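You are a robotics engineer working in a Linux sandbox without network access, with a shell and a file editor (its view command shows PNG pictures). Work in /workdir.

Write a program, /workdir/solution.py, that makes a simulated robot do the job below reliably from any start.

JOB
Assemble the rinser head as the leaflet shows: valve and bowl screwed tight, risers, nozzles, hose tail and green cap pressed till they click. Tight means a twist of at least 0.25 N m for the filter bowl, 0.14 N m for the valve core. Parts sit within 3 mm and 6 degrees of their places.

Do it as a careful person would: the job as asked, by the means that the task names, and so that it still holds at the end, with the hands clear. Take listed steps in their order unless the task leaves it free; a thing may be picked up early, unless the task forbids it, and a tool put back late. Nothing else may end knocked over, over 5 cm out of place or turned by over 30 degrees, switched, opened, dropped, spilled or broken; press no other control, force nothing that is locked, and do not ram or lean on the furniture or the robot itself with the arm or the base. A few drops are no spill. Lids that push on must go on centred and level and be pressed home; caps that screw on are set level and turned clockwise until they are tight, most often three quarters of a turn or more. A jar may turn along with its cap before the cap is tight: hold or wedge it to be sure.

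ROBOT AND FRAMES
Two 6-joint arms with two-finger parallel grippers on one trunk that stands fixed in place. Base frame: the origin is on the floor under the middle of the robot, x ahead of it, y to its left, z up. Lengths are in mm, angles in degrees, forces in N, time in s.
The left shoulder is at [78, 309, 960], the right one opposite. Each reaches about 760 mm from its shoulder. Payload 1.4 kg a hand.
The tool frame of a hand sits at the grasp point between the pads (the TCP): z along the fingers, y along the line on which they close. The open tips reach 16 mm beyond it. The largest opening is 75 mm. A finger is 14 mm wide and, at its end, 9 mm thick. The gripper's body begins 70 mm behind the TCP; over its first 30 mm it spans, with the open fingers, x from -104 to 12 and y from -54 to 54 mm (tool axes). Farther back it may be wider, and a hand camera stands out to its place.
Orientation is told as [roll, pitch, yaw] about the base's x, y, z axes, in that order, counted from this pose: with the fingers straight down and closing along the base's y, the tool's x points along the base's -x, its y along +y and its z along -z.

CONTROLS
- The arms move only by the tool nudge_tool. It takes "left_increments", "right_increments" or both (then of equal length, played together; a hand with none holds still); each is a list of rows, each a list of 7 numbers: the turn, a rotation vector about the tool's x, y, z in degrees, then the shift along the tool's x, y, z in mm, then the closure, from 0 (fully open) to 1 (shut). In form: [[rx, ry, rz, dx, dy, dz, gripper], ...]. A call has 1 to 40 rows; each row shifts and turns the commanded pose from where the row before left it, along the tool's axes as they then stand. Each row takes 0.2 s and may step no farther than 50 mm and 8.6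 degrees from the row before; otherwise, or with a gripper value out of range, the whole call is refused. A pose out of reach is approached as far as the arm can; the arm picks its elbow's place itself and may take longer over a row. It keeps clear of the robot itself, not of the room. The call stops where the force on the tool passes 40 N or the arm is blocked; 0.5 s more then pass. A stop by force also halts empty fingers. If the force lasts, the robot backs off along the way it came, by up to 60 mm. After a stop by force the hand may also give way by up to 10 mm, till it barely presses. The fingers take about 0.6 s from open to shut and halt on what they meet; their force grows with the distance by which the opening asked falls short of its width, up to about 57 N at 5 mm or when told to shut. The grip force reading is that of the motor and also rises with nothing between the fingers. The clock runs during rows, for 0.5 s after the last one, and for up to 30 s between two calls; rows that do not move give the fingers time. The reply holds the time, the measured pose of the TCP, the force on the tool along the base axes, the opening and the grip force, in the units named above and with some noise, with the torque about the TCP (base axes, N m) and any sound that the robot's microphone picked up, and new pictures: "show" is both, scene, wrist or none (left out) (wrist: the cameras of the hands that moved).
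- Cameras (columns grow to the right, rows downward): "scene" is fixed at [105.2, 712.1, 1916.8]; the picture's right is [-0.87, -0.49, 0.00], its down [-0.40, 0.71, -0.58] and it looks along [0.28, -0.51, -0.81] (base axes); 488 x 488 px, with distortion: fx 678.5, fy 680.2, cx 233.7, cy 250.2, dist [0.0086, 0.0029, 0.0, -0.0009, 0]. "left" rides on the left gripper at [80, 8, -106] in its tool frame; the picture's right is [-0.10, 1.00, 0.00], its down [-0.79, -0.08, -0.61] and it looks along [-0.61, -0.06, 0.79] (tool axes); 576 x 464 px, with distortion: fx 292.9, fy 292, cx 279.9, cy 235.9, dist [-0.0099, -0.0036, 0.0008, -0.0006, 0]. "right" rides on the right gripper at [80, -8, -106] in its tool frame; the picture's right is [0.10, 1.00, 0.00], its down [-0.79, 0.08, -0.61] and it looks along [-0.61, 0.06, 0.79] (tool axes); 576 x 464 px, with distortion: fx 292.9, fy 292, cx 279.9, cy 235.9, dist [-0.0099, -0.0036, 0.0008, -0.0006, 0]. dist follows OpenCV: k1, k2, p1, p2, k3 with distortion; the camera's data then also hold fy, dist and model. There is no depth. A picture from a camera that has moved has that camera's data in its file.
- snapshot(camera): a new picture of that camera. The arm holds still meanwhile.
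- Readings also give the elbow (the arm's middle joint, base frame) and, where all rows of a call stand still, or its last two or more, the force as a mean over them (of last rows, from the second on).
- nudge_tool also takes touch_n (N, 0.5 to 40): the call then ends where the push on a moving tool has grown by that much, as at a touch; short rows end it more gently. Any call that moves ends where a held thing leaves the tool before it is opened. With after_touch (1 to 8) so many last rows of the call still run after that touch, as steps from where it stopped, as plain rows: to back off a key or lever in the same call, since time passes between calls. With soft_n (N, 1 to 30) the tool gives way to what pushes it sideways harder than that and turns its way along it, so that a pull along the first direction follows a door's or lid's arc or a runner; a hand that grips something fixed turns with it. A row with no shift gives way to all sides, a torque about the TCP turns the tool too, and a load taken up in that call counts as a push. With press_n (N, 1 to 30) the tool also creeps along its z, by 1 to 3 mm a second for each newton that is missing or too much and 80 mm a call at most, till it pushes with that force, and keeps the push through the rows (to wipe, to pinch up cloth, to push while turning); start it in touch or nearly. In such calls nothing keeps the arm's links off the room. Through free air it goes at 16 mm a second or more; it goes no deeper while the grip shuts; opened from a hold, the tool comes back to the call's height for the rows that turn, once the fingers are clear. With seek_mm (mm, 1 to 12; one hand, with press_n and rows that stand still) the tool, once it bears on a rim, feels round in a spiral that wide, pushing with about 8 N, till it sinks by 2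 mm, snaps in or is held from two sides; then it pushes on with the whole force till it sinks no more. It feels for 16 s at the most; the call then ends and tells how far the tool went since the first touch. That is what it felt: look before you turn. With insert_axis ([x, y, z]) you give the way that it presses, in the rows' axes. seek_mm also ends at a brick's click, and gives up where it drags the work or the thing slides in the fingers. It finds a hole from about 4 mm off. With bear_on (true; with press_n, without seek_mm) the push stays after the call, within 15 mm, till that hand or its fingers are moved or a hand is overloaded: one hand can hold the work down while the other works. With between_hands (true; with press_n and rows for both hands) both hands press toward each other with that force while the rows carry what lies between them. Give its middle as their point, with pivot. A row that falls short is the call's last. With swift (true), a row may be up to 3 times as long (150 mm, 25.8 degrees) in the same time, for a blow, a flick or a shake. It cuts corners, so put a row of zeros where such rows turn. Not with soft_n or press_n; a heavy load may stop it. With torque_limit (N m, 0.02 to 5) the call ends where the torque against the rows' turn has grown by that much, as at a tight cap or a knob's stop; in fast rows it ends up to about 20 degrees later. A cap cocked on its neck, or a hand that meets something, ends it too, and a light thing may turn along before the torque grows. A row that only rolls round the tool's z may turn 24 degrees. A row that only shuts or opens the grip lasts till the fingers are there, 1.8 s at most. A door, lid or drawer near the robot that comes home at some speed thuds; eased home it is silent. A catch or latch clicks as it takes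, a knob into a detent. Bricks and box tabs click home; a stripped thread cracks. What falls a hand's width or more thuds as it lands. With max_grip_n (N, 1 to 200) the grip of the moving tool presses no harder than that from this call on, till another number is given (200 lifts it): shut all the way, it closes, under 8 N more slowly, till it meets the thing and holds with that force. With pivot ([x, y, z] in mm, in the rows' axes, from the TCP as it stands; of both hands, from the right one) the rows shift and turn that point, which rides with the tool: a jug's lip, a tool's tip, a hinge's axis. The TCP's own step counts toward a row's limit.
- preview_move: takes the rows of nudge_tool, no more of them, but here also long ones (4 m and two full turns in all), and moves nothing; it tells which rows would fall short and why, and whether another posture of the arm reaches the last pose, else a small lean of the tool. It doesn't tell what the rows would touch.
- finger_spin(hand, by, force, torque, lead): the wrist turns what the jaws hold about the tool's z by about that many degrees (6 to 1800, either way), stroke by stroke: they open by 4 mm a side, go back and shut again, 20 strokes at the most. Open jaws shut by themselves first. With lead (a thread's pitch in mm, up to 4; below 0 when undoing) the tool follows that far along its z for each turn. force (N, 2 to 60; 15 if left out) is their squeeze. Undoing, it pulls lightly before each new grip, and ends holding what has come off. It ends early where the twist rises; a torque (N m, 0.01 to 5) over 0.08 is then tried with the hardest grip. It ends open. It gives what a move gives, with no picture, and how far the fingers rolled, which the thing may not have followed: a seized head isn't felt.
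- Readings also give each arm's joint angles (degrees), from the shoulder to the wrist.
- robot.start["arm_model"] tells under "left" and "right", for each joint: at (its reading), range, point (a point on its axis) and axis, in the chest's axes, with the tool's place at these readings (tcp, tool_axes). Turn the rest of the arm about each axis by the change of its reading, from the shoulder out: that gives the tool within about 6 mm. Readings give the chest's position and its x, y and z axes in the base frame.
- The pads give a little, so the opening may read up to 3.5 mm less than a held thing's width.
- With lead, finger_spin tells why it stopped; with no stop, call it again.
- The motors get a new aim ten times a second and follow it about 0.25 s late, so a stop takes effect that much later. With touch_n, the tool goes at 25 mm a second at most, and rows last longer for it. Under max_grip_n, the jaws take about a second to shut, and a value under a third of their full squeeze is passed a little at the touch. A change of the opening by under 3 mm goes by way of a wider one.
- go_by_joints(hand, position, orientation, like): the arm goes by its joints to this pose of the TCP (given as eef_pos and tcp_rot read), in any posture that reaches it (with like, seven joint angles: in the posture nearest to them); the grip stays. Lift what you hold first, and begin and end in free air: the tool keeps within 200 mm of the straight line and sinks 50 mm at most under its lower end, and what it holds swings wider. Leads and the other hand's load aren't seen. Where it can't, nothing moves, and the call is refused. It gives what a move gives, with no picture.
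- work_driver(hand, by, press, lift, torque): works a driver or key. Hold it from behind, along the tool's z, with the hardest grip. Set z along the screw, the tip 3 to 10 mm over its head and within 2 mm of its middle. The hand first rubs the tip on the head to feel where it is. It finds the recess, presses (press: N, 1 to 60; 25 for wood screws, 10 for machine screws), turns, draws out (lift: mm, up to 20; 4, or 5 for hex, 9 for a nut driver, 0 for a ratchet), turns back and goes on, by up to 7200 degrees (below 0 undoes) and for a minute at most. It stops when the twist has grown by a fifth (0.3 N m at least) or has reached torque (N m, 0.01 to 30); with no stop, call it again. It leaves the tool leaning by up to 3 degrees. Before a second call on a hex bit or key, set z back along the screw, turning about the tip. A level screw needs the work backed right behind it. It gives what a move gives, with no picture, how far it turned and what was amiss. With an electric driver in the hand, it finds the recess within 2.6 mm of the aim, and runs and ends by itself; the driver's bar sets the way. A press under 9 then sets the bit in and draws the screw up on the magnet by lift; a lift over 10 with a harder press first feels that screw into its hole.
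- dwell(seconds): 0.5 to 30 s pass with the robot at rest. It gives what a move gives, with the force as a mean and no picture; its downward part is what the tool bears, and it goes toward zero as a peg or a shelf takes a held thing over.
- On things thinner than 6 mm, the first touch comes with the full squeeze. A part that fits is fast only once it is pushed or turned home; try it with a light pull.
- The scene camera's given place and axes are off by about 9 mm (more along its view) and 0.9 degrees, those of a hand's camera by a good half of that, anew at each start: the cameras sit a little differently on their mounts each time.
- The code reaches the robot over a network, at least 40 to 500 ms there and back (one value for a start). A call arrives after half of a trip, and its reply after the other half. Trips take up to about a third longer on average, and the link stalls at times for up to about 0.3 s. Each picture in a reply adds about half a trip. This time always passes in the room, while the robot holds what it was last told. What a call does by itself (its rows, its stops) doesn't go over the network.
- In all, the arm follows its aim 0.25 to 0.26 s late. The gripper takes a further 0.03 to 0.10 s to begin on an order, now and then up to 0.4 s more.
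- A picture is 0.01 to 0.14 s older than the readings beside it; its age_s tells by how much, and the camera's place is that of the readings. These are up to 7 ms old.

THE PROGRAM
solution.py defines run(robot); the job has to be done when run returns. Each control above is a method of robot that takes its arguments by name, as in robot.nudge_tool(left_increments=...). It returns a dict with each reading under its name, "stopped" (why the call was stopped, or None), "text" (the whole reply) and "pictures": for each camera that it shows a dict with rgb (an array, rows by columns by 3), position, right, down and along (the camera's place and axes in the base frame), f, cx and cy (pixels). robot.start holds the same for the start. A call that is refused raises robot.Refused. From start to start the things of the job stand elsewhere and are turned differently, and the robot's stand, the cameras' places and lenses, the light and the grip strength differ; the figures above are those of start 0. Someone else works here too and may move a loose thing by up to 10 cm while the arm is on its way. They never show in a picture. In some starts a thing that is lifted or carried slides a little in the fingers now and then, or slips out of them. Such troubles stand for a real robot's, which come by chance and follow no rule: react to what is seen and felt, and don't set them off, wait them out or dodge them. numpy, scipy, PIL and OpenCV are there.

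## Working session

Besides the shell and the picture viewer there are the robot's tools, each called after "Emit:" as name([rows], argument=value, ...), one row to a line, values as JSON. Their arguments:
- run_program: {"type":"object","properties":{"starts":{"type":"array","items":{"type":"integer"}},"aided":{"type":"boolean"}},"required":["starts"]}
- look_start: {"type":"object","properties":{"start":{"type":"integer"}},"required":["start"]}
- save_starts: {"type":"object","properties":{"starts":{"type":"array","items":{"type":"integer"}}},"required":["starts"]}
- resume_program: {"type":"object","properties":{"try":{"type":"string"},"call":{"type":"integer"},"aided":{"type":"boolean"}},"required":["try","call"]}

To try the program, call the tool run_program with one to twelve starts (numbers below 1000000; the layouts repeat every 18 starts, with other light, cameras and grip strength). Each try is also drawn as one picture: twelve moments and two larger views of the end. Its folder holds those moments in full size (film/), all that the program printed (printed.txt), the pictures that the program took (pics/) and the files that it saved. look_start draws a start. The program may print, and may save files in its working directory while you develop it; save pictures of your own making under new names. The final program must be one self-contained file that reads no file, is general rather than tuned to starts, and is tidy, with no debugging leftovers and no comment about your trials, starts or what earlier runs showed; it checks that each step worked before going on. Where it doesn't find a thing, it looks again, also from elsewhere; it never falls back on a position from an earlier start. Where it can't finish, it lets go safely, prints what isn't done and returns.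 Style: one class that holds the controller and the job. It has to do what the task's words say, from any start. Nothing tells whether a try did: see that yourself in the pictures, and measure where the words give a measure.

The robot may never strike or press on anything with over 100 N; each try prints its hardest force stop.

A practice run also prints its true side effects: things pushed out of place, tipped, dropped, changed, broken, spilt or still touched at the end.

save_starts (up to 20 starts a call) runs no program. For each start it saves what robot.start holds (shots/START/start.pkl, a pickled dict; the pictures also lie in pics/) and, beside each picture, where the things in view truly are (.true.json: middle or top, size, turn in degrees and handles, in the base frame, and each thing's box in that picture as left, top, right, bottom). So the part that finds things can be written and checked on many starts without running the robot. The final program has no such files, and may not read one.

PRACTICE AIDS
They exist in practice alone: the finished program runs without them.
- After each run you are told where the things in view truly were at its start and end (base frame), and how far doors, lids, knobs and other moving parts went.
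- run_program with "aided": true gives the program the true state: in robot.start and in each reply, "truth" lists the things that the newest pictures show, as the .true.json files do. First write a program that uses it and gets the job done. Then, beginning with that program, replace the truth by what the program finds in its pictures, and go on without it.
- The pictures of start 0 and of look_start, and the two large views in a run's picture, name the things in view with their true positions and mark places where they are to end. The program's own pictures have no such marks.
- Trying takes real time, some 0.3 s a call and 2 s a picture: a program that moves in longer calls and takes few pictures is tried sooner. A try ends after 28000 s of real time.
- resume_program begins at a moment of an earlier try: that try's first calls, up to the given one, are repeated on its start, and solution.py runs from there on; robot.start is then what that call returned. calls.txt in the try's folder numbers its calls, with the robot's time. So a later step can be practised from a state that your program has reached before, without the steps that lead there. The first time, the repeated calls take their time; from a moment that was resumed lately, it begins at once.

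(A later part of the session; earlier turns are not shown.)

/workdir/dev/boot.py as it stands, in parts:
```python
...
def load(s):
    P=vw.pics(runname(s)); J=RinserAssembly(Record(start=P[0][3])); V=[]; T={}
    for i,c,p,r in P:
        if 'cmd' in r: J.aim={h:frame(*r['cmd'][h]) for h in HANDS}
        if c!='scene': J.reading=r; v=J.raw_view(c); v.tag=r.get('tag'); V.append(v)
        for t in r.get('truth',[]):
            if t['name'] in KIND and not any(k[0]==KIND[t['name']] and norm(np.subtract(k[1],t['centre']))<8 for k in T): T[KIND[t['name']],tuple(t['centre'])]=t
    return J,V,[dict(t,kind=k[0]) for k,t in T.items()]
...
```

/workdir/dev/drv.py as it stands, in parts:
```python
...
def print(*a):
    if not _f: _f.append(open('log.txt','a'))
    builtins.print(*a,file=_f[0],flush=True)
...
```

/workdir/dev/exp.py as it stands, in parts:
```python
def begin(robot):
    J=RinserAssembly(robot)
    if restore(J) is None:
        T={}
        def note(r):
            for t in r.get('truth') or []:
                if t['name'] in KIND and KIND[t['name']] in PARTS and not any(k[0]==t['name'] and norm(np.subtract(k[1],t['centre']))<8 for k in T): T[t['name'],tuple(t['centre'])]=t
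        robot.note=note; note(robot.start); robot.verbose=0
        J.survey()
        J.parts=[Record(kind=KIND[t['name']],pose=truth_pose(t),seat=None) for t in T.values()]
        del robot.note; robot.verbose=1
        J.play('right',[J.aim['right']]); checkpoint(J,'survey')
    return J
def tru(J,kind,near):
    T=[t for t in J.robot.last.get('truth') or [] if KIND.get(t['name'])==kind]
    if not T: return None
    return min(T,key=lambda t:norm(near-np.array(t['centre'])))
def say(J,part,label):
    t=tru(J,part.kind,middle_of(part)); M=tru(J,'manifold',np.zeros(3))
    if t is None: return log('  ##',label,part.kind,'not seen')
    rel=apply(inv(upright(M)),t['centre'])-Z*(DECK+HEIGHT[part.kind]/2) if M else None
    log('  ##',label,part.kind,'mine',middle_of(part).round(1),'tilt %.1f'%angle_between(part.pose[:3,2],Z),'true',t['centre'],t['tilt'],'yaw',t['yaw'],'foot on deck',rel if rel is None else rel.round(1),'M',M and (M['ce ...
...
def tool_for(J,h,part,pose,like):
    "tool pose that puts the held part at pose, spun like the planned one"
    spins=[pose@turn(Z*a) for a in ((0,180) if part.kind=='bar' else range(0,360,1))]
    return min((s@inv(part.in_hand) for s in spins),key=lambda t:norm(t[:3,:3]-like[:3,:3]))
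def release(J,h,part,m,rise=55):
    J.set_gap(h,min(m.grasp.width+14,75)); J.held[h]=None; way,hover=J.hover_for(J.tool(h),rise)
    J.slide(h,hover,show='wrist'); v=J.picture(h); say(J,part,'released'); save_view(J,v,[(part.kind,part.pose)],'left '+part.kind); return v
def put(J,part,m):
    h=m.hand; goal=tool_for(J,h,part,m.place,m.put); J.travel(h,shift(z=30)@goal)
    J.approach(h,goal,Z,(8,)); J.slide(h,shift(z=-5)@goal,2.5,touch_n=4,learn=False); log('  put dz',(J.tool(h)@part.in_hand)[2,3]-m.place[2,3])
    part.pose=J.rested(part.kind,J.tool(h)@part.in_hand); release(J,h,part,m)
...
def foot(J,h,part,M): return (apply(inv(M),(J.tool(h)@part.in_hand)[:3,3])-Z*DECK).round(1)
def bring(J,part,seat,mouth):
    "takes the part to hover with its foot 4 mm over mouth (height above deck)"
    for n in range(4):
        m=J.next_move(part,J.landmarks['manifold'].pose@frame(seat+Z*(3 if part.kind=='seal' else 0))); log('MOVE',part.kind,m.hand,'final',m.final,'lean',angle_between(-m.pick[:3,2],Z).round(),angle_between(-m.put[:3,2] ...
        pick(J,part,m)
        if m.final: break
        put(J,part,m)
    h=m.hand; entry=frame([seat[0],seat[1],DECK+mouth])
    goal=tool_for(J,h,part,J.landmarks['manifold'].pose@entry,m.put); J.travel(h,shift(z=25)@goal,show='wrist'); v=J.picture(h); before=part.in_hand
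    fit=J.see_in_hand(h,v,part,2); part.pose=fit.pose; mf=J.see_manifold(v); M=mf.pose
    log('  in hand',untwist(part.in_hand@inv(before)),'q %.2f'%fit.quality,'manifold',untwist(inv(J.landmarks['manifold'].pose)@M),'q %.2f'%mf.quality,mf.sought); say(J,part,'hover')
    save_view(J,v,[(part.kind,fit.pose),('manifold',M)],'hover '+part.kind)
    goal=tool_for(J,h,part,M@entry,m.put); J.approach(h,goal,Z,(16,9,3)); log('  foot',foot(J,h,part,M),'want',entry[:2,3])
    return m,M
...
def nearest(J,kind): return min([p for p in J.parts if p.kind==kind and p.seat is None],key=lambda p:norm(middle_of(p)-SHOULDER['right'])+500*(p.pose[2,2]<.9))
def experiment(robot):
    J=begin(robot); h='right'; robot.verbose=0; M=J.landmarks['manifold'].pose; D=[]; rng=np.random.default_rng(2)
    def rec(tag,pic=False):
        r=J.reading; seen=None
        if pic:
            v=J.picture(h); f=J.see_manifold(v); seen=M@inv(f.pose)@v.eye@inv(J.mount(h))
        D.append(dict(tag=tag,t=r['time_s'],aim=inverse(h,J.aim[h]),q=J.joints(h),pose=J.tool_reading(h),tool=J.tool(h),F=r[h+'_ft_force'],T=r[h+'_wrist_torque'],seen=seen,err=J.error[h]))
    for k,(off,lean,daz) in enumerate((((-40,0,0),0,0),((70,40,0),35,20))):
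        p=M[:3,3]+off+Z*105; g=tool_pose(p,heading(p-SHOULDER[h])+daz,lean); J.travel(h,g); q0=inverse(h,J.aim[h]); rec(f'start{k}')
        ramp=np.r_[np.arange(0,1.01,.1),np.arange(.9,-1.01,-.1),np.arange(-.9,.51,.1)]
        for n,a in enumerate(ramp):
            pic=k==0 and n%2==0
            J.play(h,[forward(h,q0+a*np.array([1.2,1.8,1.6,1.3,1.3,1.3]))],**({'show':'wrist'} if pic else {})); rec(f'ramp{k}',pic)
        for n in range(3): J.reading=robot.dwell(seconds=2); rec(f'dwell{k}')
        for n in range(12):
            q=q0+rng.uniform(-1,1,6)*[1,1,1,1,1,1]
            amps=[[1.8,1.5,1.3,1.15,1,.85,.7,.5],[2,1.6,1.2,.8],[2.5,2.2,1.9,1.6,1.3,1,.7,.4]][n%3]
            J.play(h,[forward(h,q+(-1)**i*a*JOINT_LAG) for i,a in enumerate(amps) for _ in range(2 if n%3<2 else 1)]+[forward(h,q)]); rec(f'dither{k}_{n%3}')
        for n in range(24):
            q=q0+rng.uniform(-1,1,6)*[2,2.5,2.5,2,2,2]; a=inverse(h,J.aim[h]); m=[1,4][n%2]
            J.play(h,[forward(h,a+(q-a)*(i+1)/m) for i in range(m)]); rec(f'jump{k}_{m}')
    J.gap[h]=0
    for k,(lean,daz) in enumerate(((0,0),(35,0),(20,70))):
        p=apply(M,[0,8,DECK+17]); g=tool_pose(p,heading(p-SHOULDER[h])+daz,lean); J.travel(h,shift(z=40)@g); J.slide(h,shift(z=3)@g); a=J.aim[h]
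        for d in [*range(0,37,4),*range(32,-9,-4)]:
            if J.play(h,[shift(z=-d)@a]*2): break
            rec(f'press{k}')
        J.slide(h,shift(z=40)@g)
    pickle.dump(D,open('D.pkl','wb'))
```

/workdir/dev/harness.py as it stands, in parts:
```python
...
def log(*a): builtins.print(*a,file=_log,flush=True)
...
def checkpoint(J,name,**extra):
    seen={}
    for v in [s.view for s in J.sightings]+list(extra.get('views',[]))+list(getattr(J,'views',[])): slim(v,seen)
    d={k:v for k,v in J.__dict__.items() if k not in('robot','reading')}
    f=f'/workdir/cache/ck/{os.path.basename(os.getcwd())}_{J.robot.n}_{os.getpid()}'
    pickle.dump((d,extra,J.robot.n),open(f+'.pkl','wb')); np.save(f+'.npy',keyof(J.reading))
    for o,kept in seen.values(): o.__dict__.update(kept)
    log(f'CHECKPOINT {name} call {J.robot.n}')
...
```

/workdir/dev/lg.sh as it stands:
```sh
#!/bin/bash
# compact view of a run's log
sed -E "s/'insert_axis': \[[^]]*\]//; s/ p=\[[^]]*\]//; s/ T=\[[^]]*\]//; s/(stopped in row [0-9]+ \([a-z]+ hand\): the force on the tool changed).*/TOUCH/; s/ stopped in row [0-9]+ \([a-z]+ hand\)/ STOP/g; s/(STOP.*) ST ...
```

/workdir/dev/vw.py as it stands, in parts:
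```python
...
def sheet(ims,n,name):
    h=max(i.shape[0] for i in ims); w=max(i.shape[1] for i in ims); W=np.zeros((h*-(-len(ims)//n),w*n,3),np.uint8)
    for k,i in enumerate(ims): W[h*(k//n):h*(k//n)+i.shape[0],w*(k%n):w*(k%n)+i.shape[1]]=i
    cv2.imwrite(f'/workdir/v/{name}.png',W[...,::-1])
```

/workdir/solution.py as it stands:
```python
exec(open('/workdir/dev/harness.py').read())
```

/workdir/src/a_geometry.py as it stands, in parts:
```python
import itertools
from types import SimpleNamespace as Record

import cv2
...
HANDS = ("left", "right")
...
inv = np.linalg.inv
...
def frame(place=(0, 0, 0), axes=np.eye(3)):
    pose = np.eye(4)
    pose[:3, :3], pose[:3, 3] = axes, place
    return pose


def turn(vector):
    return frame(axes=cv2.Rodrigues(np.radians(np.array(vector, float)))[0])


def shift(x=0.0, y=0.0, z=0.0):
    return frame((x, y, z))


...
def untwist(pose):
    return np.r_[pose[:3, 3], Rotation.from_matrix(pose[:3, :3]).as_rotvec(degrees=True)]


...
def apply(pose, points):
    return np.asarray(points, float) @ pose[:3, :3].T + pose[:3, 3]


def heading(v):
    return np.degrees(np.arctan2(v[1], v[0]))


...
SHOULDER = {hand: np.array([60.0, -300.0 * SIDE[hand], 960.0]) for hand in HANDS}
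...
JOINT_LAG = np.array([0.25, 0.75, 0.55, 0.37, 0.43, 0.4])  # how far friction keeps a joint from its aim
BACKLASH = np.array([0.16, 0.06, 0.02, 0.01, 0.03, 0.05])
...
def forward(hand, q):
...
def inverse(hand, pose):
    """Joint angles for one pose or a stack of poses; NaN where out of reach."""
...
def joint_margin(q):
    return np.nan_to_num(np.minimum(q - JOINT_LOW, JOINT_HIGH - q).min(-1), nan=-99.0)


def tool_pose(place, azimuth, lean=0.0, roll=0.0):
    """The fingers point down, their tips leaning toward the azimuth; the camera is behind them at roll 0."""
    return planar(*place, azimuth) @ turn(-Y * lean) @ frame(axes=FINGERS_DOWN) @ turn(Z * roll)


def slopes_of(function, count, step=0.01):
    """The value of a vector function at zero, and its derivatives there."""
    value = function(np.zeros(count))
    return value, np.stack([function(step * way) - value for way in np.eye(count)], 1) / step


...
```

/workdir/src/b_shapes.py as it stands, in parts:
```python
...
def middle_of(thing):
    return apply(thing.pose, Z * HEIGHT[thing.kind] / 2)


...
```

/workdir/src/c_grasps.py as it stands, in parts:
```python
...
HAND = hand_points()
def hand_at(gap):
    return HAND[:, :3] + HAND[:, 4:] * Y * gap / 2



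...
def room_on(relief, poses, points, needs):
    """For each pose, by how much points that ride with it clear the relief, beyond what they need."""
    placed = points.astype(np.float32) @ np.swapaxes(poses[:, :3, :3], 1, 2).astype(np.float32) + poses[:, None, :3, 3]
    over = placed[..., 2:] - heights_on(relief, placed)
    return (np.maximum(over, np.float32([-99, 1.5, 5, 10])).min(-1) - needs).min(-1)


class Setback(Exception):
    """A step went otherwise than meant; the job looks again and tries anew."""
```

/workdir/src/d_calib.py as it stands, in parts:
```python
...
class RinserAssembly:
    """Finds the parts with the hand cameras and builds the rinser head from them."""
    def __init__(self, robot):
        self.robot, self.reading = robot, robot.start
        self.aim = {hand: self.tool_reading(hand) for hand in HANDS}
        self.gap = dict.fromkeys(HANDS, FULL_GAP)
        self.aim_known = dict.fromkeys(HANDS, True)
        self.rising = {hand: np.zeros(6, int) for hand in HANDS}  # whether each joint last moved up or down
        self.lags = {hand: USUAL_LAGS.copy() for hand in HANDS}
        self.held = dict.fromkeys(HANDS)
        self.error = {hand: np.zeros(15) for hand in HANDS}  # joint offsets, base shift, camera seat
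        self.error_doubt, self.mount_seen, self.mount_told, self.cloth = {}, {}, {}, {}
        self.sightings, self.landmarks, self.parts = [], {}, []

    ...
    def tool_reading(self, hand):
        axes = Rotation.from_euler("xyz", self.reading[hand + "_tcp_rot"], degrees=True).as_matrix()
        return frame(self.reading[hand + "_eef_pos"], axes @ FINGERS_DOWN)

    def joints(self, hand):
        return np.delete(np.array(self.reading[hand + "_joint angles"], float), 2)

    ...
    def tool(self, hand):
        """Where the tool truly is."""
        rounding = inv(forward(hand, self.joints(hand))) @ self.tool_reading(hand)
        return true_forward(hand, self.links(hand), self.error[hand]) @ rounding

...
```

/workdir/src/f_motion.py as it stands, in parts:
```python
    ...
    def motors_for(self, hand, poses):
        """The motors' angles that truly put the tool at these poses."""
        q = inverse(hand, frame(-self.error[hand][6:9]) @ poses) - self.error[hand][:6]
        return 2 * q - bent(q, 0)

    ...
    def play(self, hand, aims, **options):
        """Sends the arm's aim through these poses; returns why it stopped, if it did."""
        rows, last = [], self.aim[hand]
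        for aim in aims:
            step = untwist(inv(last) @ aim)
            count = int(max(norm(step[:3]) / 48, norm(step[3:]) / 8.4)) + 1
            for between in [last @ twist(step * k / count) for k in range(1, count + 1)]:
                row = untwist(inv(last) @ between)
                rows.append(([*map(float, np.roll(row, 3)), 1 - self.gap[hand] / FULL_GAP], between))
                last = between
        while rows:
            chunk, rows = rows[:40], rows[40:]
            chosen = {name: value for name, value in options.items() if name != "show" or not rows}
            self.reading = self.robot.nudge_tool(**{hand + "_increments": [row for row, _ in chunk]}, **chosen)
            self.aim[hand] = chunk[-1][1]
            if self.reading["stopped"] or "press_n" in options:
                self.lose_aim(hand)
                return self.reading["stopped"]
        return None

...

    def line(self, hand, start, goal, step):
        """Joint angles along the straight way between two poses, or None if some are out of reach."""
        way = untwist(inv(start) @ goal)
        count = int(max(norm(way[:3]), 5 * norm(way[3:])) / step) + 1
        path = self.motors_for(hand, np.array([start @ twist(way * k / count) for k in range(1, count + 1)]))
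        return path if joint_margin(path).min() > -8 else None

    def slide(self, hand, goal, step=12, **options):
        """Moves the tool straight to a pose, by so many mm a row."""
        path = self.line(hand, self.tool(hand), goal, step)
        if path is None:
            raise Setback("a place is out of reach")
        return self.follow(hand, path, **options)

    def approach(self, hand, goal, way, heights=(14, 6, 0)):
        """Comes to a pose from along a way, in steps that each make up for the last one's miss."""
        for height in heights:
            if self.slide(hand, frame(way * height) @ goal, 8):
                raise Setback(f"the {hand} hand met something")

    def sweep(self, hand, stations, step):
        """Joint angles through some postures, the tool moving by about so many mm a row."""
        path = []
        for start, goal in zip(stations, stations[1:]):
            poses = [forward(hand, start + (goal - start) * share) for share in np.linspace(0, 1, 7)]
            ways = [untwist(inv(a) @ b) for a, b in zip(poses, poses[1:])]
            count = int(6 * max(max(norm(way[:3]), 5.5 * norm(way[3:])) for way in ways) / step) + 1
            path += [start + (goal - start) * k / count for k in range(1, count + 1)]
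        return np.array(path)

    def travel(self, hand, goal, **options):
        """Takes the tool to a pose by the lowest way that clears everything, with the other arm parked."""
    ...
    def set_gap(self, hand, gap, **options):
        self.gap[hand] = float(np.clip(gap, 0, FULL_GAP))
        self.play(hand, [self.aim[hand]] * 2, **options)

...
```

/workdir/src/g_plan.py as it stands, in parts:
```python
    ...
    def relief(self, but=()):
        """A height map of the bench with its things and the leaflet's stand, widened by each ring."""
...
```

```bash
cd /workdir
cat > dev/plot.py <<'E'
def plot(series,size=(300,220),label='',xr=None,yr=None):
    im=np.full((size[1],size[0],3),255,np.uint8); X_=np.concatenate([s[0] for s in series]); Y_=np.concatenate([s[1] for s in series])
    xr=xr or (X_.min(),X_.max()+1e-9); yr=yr or (Y_.min(),Y_.max()+1e-9)
    f=lambda x,y:(int(10+(x-xr[0])/(xr[1]-xr[0])*(size[0]-20)),int(size[1]-10-(y-yr[0])/(yr[1]-yr[0])*(size[1]-30)))
    cv2.line(im,f(xr[0],0),f(xr[1],0),(190,190,190)); cv2.line(im,f(0,yr[0]),f(0,yr[1]),(190,190,190))
    for s,c in zip(series,[(220,0,0),(0,0,220),(0,150,0),(200,120,0),(150,0,150),(0,150,150)]):
        P=[f(x,y) for x,y in zip(s[0],s[1])]
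        if len(s)<3:
            for a,b in zip(P,P[1:]): cv2.line(im,a,b,c)
        for a in P: cv2.circle(im,a,2,c,-1)
    cv2.putText(im,f'{label} x{xr[0]:.1f}..{xr[1]:.1f} y{yr[0]:.1f}..{yr[1]:.1f}',(3,12),0,.4,(0,0,0)); return im
E
export OMP_NUM_THREADS=1; python - <<'E'
exec(open('/workdir/dev/boot.py').read()); exec(open('dev/plot.py').read())
ims=[]
DD={s:pickle.load(open(f'runs/010_start{s}/D.pkl','rb')) for s in (0,4)}
for D in DD.values():
    for d in D: d['qp']=inverse('right',d['pose'])
for j in range(6):
    ser=[]
    for s,D in DD.items():
        for k in (0,1):
            R=[d for d in D if d['tag']==f'ramp{k}']; a=np.array([d['aim'][j] for d in R]); q=np.array([d['q'][j] for d in R]); ser.append((a-a[0],a-q))
    ims.append(plot(ser,(420,260),f'j{j+1} lag vs aim',yr=(-1.2,1.2)))
vw.sheet(ims,3,'a')
for s,D in DD.items():
    for k in (0,1):
        print(s,k,'q',[d['q'] for d in D if d['tag']==f'start{k}'][0],'qp-q',np.mean([d['qp']-d['q'] for d in D if d['tag']==f'ramp{k}'],0))
        print('  dwell',[ (d['aim']-d['qp']).round(2) for d in D if d['tag']==f'dwell{k}'][::2])
        for m in range(3):
            L=np.array([d['aim']-d['qp'] for d in D if d['tag']==f'dither{k}_{m}']); print('  dither',m,L.mean(0),L.std(0))
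        for m in (1,4):
            I=[i for i,d in enumerate(D) if d['tag']==f'jump{k}_{m}']; L=np.array([D[i]['aim']-D[i]['qp'] for i in I]); mv=np.array([D[i]['qp']-D[i-1]['qp'] for i in I])
            f=lambda g:np.array([[np.mean(L[g(mv[:,j]),j]),np.std(L[g(mv[:,j]),j])] for j in range(6)]).T
            print('  jump',m,'up',*f(lambda x:x>.15),'down',*f(lambda x:x<-.15))
E
```

```text
0 0 q [ 7.9 38.6 83.8 55.1 90.2 -2.2] qp-q [ 0.01  0.11 -0.16  0.06  0.    0.  ]
  dwell [array([0.26, 0.82, 0.09, 0.25, 0.55, 0.53]), array([0.24, 0.73, 0.19, 0.13, 0.55, 0.51])]
  dither 0 [ 0.05 -0.22 -0.14  0.02  0.1   0.07] [0.05 0.11 0.19 0.18 0.06 0.03]
  dither 1 [-0.04 -0.1  -0.07  0.01  0.05  0.1 ] [0.13 0.23 0.13 0.12 0.09 0.06]
  dither 2 [-0.09 -0.03 -0.14  0.06 -0.02  0.04] [0.05 0.1  0.1  0.11 0.08 0.1 ]
  jump 1 up [0.19 0.75 0.37 0.19 0.35 0.47] [0.06 0.26 0.08 0.24 0.16 0.16] down [-0.29 -1.15 -0.35 -0.38 -0.37 -0.5 ] [0.1  0.09 0.18 0.28 0.17 0.15]
  jump 4 up [0.22 0.68 0.45 0.14 0.31 0.45] [0.14 0.03 0.28 0.19 0.07 0.2 ] down [-0.19 -0.35 -0.25 -0.38 -0.29 -0.34] [0.16 0.62 0.17 0.22 0.14 0.13]
0 1 q [  8.1  34.6  94.   15.   77.3 -21. ] qp-q [ 0.02  0.05 -0.12  0.06  0.01  0.03]
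  dwell [array([0.16, 0.66, 0.51, 0.36, 0.37, 0.33]), array([0.14, 0.65, 0.46, 0.29, 0.42, 0.35])]
  dither 0 [-0.   -0.49  0.26 -0.1   0.05  0.08] [0.07 0.08 0.17 0.1  0.07 0.03]
  dither 1 [-0.03 -0.48  0.16 -0.03  0.01  0.1 ] [0.03 0.07 0.13 0.14 0.1  0.14]
  dither 2 [-0.1  -0.29  0.2  -0.11 -0.05 -0.  ] [0.07 0.17 0.23 0.12 0.09 0.04]
  jump 1 up [ 0.32 -0.09  0.71  0.42  0.44  0.43] [0.04 0.61 0.09 0.21 0.22 0.11] down [-0.25 -1.07 -0.41 -0.42 -0.33 -0.31] [0.14 0.6  0.1  0.2  0.25 0.04]
  jump 4 up [0.2  0.33 0.5  0.5  0.23 0.48] [0.07 0.16 0.49 0.3  0.17 0.12] down [-0.22 -1.25 -0.23 -0.43 -0.43 -0.39] [0.03 0.04 0.41 0.36 0.13 0.19]
4 0 q [ 3.9 42.2 77.3 60.3 90.6 -2.9] qp-q [-0.    0.09 -0.15  0.06  0.   -0.01]
  dwell [array([0.22, 0.56, 0.34, 0.25, 0.33, 0.34]), array([0.19, 0.47, 0.44, 0.15, 0.32, 0.42])]
  dither 0 [ 0.01 -0.12  0.09 -0.1   0.08  0.22] [0.02 0.18 0.2  0.14 0.09 0.12]
  dither 1 [-0.03 -0.16 -0.02  0.03  0.03  0.14] [0.05 0.25 0.13 0.04 0.07 0.11]
  dither 2 [-0.09 -0.09 -0.06  0.09  0.01  0.1 ] [0.06 0.17 0.46 0.16 0.04 0.08]
  jump 1 up [0.24 0.8  0.43 0.41 0.38 0.59] [0.06 0.35 0.31 0.18 0.07 0.07] down [-0.31 -0.99 -0.58 -0.37 -0.39 -0.25] [0.12 0.15 0.2  0.18 0.11 0.08]
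  jump 4 up [0.23 0.46 0.26 0.41 0.37 0.51] [0.13 0.15 0.22 0.18 0.07 0.1 ] down [-0.18 -0.38 -0.07 -0.4  -0.33 -0.07] [0.05 0.47 0.05 0.1  0.03 0.16]
4 1 q [  5.3  38.   89.4  19.5  78.5 -21.5] qp-q [ 0.03  0.05 -0.15  0.08  0.01  0.02]
  dwell [array([0.26, 0.56, 0.3 , 0.14, 0.37, 0.51]), array([0.23, 0.57, 0.16, 0.28, 0.35, 0.48])]
  dither 0 [ 0.02 -0.18 -0.18  0.05  0.14  0.2 ] [0.06 0.11 0.15 0.19 0.03 0.06]
  dither 1 [ 0.01 -0.15 -0.29  0.28  0.22  0.28] [0.04 0.2  0.23 0.29 0.14 0.06]
  dither 2 [ 0.08 -0.02 -0.31  0.22  0.    0.21] [0.02 0.14 0.29 0.19 0.04 0.04]
  jump 1 up [0.37 0.81 0.25 0.85 0.47 0.6 ] [0.11 0.32 0.37 0.06 0.17 0.14] down [-0.26 -1.01 -0.95 -0.25 -0.21 -0.09] [0.15 0.17 0.15 0.16 0.25 0.05]
  jump 4 up [0.21 0.62 0.43 0.69 0.4  0.63] [0.07 0.15 0.28 0.22 0.12 0.14] down [-0.09 -0.99 -0.3  -0.42 -0.44 -0.15] [0.03 0.17 0.52 0.31 0.13 0.09]
```

View /workdir/v/a.png

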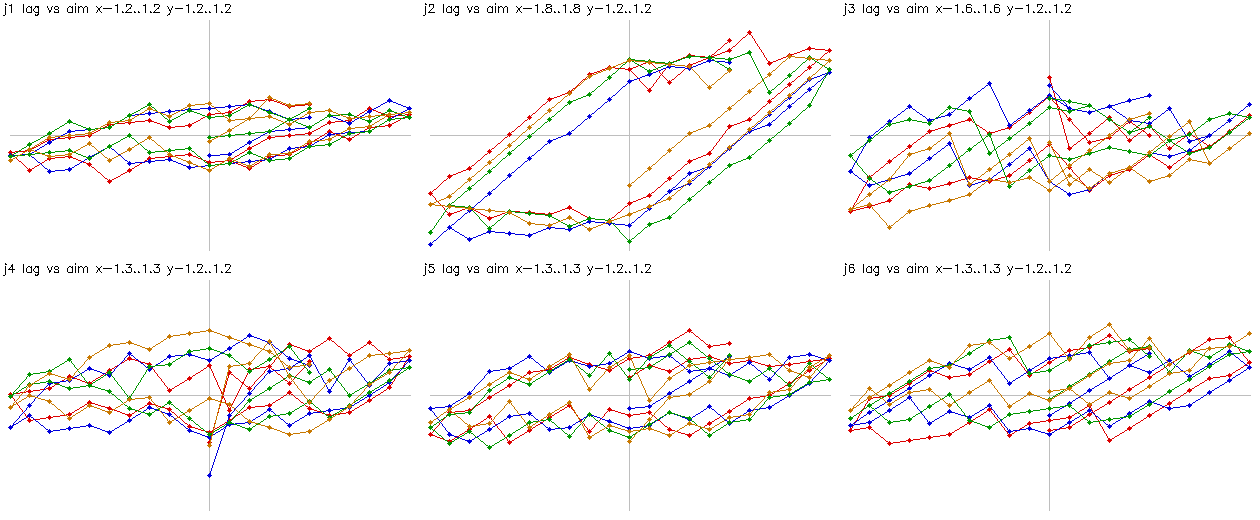

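```bash
cd /workdir; export OMP_NUM_THREADS=1; python - <<'E'
exec(open('/workdir/dev/boot.py').read()); exec(open('dev/plot.py').read())
ims=[]; h='right'
DD={s:pickle.load(open(f'runs/010_start{s}/D.pkl','rb')) for s in (0,4)}
for s,D in DD.items():
    for k in (0,1):
        for m in range(3):
            L=np.array([forward(h,d['aim'])[:3,3]-d['pose'][:3,3] for d in D if d['tag']==f'dither{k}_{m}']); print(s,k,'dither',m,L.mean(0),L.std(0))
    R=[d for d in D if d['tag']=='ramp0' and d['seen'] is not None]
    a=np.array([d['aim'][0] for d in R]); a-=a[0]
    raw=np.array([d['seen'][:3,3]-d['pose'][:3,3] for d in R]); mod=np.array([d['seen'][:3,3]-d['tool'][:3,3] for d in R])
    ims.append(plot([(a,raw[:,i]-raw[:,i].mean()) for i in range(3)],(420,260),'seen-reading',yr=(-4,4)))
    ims.append(plot([(a,mod[:,i]) for i in range(3)],(420,260),'seen-model',yr=(-4,4)))
    rot=np.array([untwist(d['seen']@inv(d['pose']))[3:] for d in R]); ims.append(plot([(a,rot[:,i]-rot[:,i].mean()) for i in range(3)],(420,260),'rot seen-reading',yr=(-1,1)))
def jac(q): return slopes_of(lambda dq:np.r_[forward(h,q+dq)[:3,3],untwist(forward(h,q+dq)@inv(forward(h,q)))[3:]],6)[1]
ser=[[] for j in range(6)]
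for s,D in DD.items():
    for k in range(3):
        R=[d for d in D if d['tag']==f'press{k}']; tau=[]; lag=[]
        for d in R:
            Jm=jac(d['q']); tau.append(-(Jm[:3].T@d['F']*180/np.pi/1000+Jm[3:].T@d['T'])); lag.append(d['aim']-d['q'])
        tau=np.array(tau); lag=np.array(lag)
        for j in range(6): ser[j].append((tau[:,j],lag[:,j]))
        print(s,k,'F',np.array([d['F'] for d in R])[[3,6,9,12,15]].tolist(),'dp',(R[9]['pose']-R[1]['pose'])[:3,3])
for j in range(6):
    t=np.concatenate([x[0] for x in ser[j]]); l=np.concatenate([x[1] for x in ser[j]]); print(j+1,'deg/Nm',np.polyfit(t,l,1),'kp',57.3/np.polyfit(t,l,1)[0])
    ims.append(plot(ser[j],(420,260),f'j{j+1} lag vs tau'))
vw.sheet(ims,3,'a')
E
```

```text
0 0 dither 0 [1.2  0.28 1.91] [0.98 0.33 1.2 ]
0 0 dither 1 [ 0.59 -0.24  0.9 ] [0.5  0.79 1.29]
0 0 dither 2 [ 0.64 -0.44  0.7 ] [0.46 0.37 0.65]
0 1 dither 0 [-0.24 -0.13  2.79] [0.64 0.56 0.59]
0 1 dither 1 [ 0.12 -0.21  3.24] [0.35 0.45 0.77]
0 1 dither 2 [-0.1  -0.77  1.5 ] [1.17 0.59 1.52]
4 0 dither 0 [0.16 0.06 0.37] [0.64 0.26 1.52]
4 0 dither 1 [ 0.31 -0.19  1.14] [0.52 0.48 1.29]
4 0 dither 2 [ 0.2  -0.53  0.88] [1.88 0.32 1.23]
4 1 dither 0 [1.12 0.05 2.49] [0.13 0.46 0.68]
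4 1 dither 1 [ 0.84 -0.28  2.44] [0.39 0.53 1.89]
4 1 dither 2 [0.77 0.91 1.64] [0.78 0.19 0.75]
0 0 F [[-1.4, 0.5, 4.8], [-1.0, 0.5, 9.5], [-2.3, -0.1, 13.6], [-1.0, 1.3, 8.3], [-0.6, 1.1, 4.7]] dp [ 0.4  0.3 -3.7]
0 1 F [[-4.7, -0.2, 11.4], [-10.8, -0.9, 19.1], [-16.1, -0.7, 29.2], [-12.2, -0.8, 21.1], [-6.8, 0.1, 12.1]] dp [ 0.1 -0.4 -4. ]
0 2 F [[-0.7, -0.1, 5.1], [-2.9, -0.3, 11.8], [-4.0, -0.8, 16.1], [-2.7, -1.1, 12.5], [-1.1, -1.0, 7.4]] dp [ 0.3 -0.2 -3. ]
4 0 F [[-0.3, -0.3, 5.1], [1.5, -0.1, 8.6], [0.1, -0.5, 13.2], [1.0, -0.2, 9.4], [-1.0, 1.6, 4.6]] dp [ 0.3  0.1 -2.7]
4 1 F [[-2.6, 1.3, 5.4], [-6.8, 0.2, 13.3], [-13.1, 0.1, 23.8], [-5.8, 0.5, 13.1], [-1.3, -0.3, 4.5]] dp [15.9  0.6 -2.5]
4 2 F [[-1.0, -0.5, 6.9], [-2.1, -0.9, 11.4], [-5.2, -0.5, 16.3], [-4.5, 0.2, 11.9], [-2.8, -0.1, 7.6]] dp [ 0.3  0.3 -2.1]
1 deg/Nm [ 0.05 -0.12] kp 1125.9673335182215
2 deg/Nm [ 0.68 -0.21] kp 84.58263016969616
3 deg/Nm [0.61 0.37] kp 93.7727204720498
4 deg/Nm [ 5.09 -0.76] kp 11.264813126903372
5 deg/Nm [0.14 0.04] kp 414.3093000351437
6 deg/Nm [2.96 0.17] kp 19.365471232828877
```

View /workdir/v/a.png

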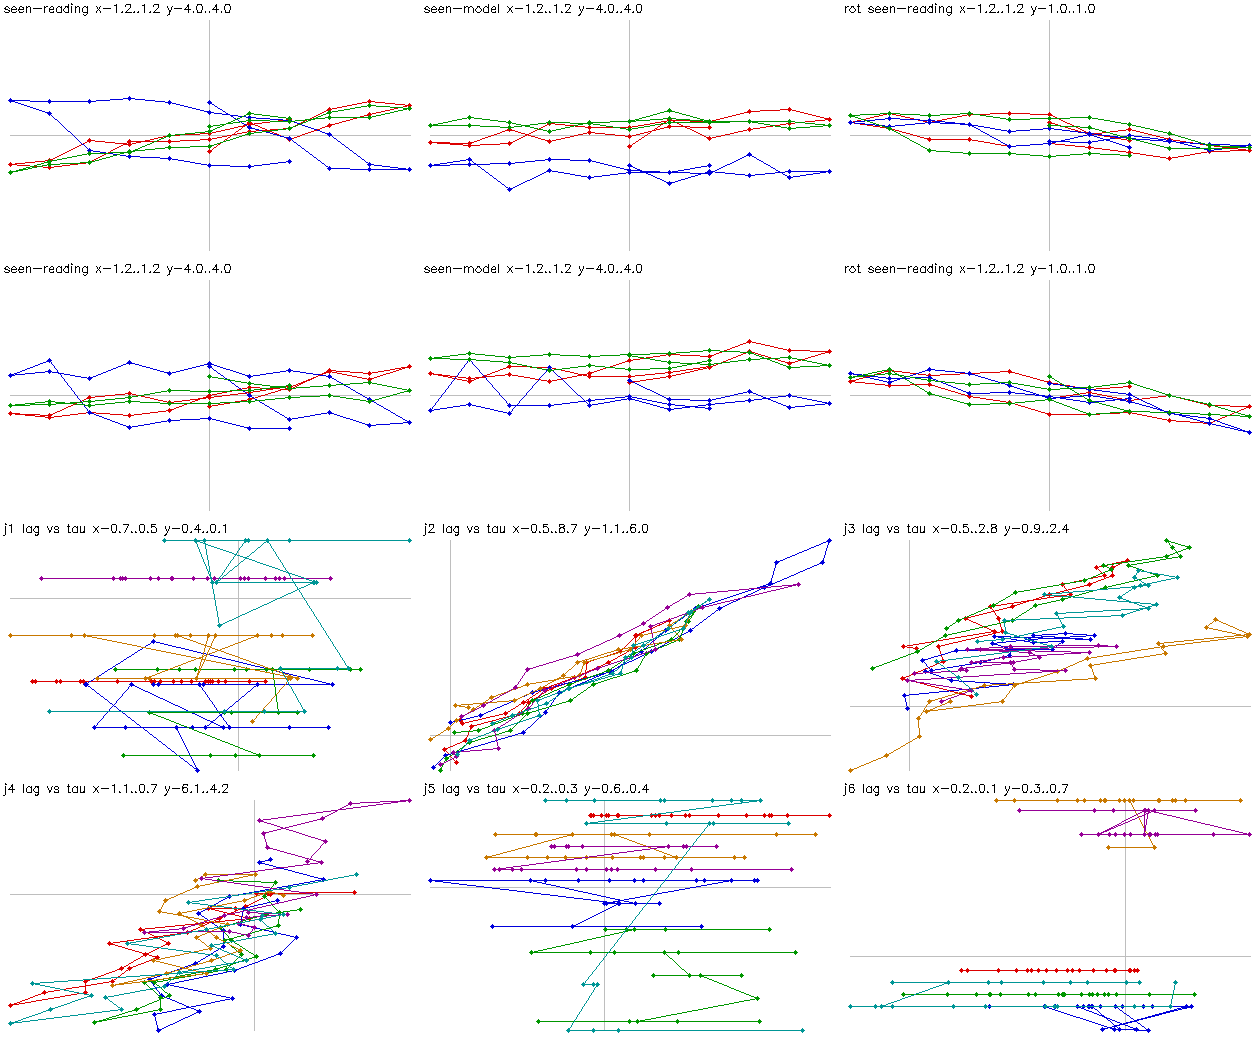

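```bash
cd /workdir; python - <<'E'
s=open('src/f_motion.py').read()
a=s.index('            if self.reading["stopped"] or "press_n"'); b=s.index('    def line(')
s=s[:a]+'''            self.sounds += sounds_in(self.reading["text"])
            if self.reading["stopped"]:
                self.aim[hand] = self.tool_reading(hand)
                return self.reading["stopped"]
        return None

    def follow(self, hand, path, loads=0.0, **options):
        """Moves the joints along a path of angles, each one aimed ahead by what friction and loads hold it back."""
        aims, anchor = [], self.motors_for(hand, self.tool(hand))
        for q, load in zip(path, loads * np.ones(np.shape(path))):
            moves = np.abs(q - anchor) > 0.12
            self.sense[hand] = np.where(moves, np.sign(q - anchor), self.sense[hand])
            anchor = np.where(moves, q, anchor)
            aims.append(forward(hand, q + load + self.bias[hand] + self.sense[hand] * (JOINT_LAG + BACKLASH)))
        return self.play(hand, aims + aims[-1:], **options)

'''+s[b:]
s=s.replace('''    def sweep(''','''    def load(self, hand, point, force, torque=0.0):
        """How far to aim the joints ahead to push down at a point of the tool, and to twist clockwise about it."""
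        q = self.joints(hand)
        start = forward(hand, q)

        def work(change):
            pose = forward(hand, q + change)
            return np.array([-force * apply(pose, point)[2] - 1000 * torque * np.radians(untwist(pose @ inv(start))[5])])

        return slopes_of(work, 6)[1][0] / STIFFNESS

    def push(self, hand, point, forces, rows=3, **options):
        """Takes the push at a point of the tool from one force to another, with nothing sideways."""
        q = self.motors_for(hand, self.tool(hand)) + self.bias[hand]
        loads = np.outer(np.linspace(*forces, rows + 1)[1:], self.load(hand, point, 1.0))
        return self.play(hand, [forward(hand, q + load) for load in loads], **options)

    def sweep(''')
open('src/f_motion.py','w').write(s)
s=open('src/d_calib.py').read()
a=s.index('        self.aim_known'); b=s.index('        self.held')
s=s[:a]+'''        self.sense = {hand: np.zeros(6) for hand in HANDS}  # the way that each joint last moved
        self.bias = {hand: np.array([0, -0.2, 0, 0, 0, 0]) for hand in HANDS}  # what the joints miss their aim by
        self.sounds = []
'''+s[b:]
open('src/d_calib.py','w').write(s)
s=open('src/a_geometry.py').read()
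import re
s=re.sub(r'USUAL_LAGS.*\n','STIFFNESS = np.array([80, 80, 80, 10, 10, 10]) * 1000 * np.radians(1) ** 2  # N mm of work per square degree\n',s)
s=s.replace('import itertools\n','import itertools\nimport re\n')
open('src/a_geometry.py','w').write(s)
s=open('src/c_grasps.py').read()
s=s.replace('''class Setback''','''def sounds_in(text):
    return [sound.strip() for line in re.findall(r"heard: (.*)", text) for sound in line.split(",")]


class Setback''')
open('src/c_grasps.py','w').write(s)
s=open('dev/exp.py').read()
s=s[:s.index('def experiment')].replace(",touch_n=4,learn=False","").replace("J.slide(h,shift(z=-5)@goal,2.5)","J.slide(h,shift(z=-2)@goal,3)")
s=s.replace("J.approach(h,goal,Z,(16,9,3))","creep(J,h,goal,(12,4,4))")
s=s.replace("J=RinserAssembly(robot)\n","J=RinserAssembly(robot); log('')\n")
s+='''
def glide(J,h,goal,amps,rep,ff=np.zeros(6)):
    q0=J.motors_for(h,J.tool(h)); q1=J.motors_for(h,goal); n=len(amps)*rep; A=[]
    J.sense[h]=np.where(np.abs(q1-q0)>.12,np.sign(q1-q0),J.sense[h])*ff
    for i in range(n+1):
        a=amps[i//rep]*(-1)**(i//rep) if i<n else 0
        A.append(forward(h,q0+(q1-q0)*min(1,(i+1)/(n*.6))+J.bias[h]+a*JOINT_LAG*(1-ff)+J.sense[h]*JOINT_LAG))
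    J.play(h,A)
def creep(J,h,goal,heights):
    for z in heights:
        g=shift(z=z)@goal; glide(J,h,g,[1.5,1.3,1.15,1,.85,.7],2,np.array([0,1,0,0,0,0]))
        J.bias[h]=J.bias[h]+.6*(J.motors_for(h,g)-J.motors_for(h,J.tool(h)))
def precision(J):
    h='right'; J.robot.verbose=0; M=J.landmarks['manifold'].pose; rng=np.random.default_rng(int(M[0,3])); R={}
    j2=np.array([0,1,0,0,0,0]); j24=np.array([0,1,0,1,0,0])
    V={'ff':lambda g:J.slide(h,g,3),'d2':lambda g:glide(J,h,g,[1.5,1.3,1.15,1,.85,.7],2),'d2f':lambda g:glide(J,h,g,[1.5,1.3,1.15,1,.85,.7],2,j2),
       'd1f':lambda g:glide(J,h,g,[2.4,2.2,2,1.8,1.6,1.4,1.2,1],1,j2),'d2ff':lambda g:glide(J,h,g,[1.3,1.1,.9,.7],2,j24)}
    n=0
    while n<25:
        p=apply(M,[rng.uniform(-60,60),rng.uniform(-40,40),70]); g=tool_pose(p,heading(p-SHOULDER[h])+rng.uniform(-70,70),rng.choice([0,0,15,30]))
        if joint_margin(J.motors_for(h,g))<8: continue
        name=list(V)[n%5]; n+=1; J.bias[h]=np.array([0,-.2,0,0,0,0]); J.travel(h,shift(z=30)@g); E=[]
        for z in (18,11,5,0):
            t=shift(z=z)@g; V[name](t); E.append(apply(t,[0,0,20])-apply(J.tool(h),[0,0,20]))
            J.bias[h]=J.bias[h]+.6*(J.motors_for(h,t)-J.motors_for(h,J.tool(h)))
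        R.setdefault(name,[]).append(E)
    pickle.dump(R,open('R.pkl','wb'))
def state(J,h,part,M,label):
    J.play(h,[J.aim[h]],show='wrist'); part.pose=J.tool(h)@part.in_hand; log('  foot',foot(J,h,part,M)); say(J,part,label)
def seat_it(J,part,seat,mouth,forces):
    m,M=bring(J,part,seat,mouth); h=m.hand; tip=part.in_hand[:3,3]
    goal=tool_for(J,h,part,M@frame(seat),J.tool(h)); J.slide(h,shift(z=-2)@goal,1.5); state(J,h,part,M,'lowered'); last=0
    for f in forces:
        J.push(h,tip,(last,f)); last=f; log('  push',f,foot(J,h,part,M))
    state(J,h,part,M,'pushed'); J.push(h,tip,(last,0),4); log('  foot',foot(J,h,part,M))
    return m,M
def done(J,part,seat,m):
    h=m.hand; part.pose=J.tool(h)@part.in_hand; v=release(J,h,part,m); t=tru(J,part.kind,middle_of(part))
    part.seat=np.array([seat[0],seat[1],t['centre'][2]-HEIGHT[part.kind]/2-TABLE if t else seat[2]]); part.pose=J.landmarks['manifold'].pose@frame(part.seat)
    J.play(h,[J.aim[h]]); checkpoint(J,part.kind); return part
def twist_now(J,h,c):
    r=J.reading; return -(np.array(r[h+'_wrist_torque'])+np.cross(J.tool(h)[:3,3]-c,r[h+'_ft_force'])/1000)[2]*-1
def screw(J,part,m,M,seat,strokes):
    h=m.hand; c=apply(M,seat); about=lambda a:frame(c)@turn(Z*a)@frame(-c); rel=J.relief([part]); tip=part.in_hand[:3,3]
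    for k in range(strokes):
        T=J.tool(h); A=np.arange(-180,181,5); P=np.array([about(a)@T for a in A])
        ok=(joint_margin(J.motors_for(h,P))>4)&(room_on(rel,P,hand_at(m.grasp.width+12),HAND[:,3])>1); i=j=36
        while i>0 and ok[i-1] and j-i<24: i-=1
        while k and j<72 and ok[j+1] and j<36+20: j+=1
        log('  stroke',k,A[j],A[i])
        if k:
            J.set_gap(h,m.grasp.width+12); J.follow(h,J.motors_for(h,P[37:j+1])) if j>36 else 0; creep(J,h,P[j],(0,)); J.set_gap(h,0); i=max(j-20,i)
        for a in range(j,i,-5):
            Q=P[max(a-5,i):a][::-1]; J.follow(h,J.motors_for(h,Q),J.load(h,tip,4)); tw=twist_now(J,h,c)
            log('   turn',A[max(a-5,i)],'lag %.1f'%untwist(J.tool(h)@inv(Q[-1]))[5],'twist %.2f'%tw,foot(J,h,part,M))
            if tw>.9: break
        J.push(h,tip,(4,0),2); state(J,h,part,M,'stroke')
        if tw>.9: break
def experiment(robot):
    J=begin(robot); s=int(os.getcwd().split('start')[-1])
    if s in(13,16): return precision(J)
    if s in(4,8):
        p=nearest(J,'cartridge'); S=np.array([*NECK,DECK]); m,M=seat_it(J,p,S,14.4,(5,10,15)); done(J,p,S,m)
        p=nearest(J,'bowl'); S=np.array([*NECK,DECK+4]); m,M=seat_it(J,p,S,58,(4,)); checkpoint(J,'bowl on',m=m,M=M); screw(J,p,m,M,S,10); done(J,p,S,m)
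    else:
        p=nearest(J,'core'); S=np.array([*VALVE_BOSS,DECK-2]); m,M=seat_it(J,p,S,6.3,(4,)); checkpoint(J,'core on',m=m,M=M); screw(J,p,m,M,S,12); done(J,p,S,m)
        top=p.seat[2]+40; p=nearest(J,'cap'); S=np.array([*VALVE_BOSS,top-10]); m,M=seat_it(J,p,S,top-DECK,(5,8,11,14,17,20,24)); done(J,p,S,m)
        p=nearest(J,'tail'); S=np.array([*HOSE_PORT,DECK-11.6]); m,M=seat_it(J,p,S,1.8,(5,8,11,14,17,20,24)); done(J,p,S,m)
'''
open('dev/exp.py','w').write(s)
E
python -c "exec(open('/workdir/dev/boot.py').read())"
```

```text
(no output)
```

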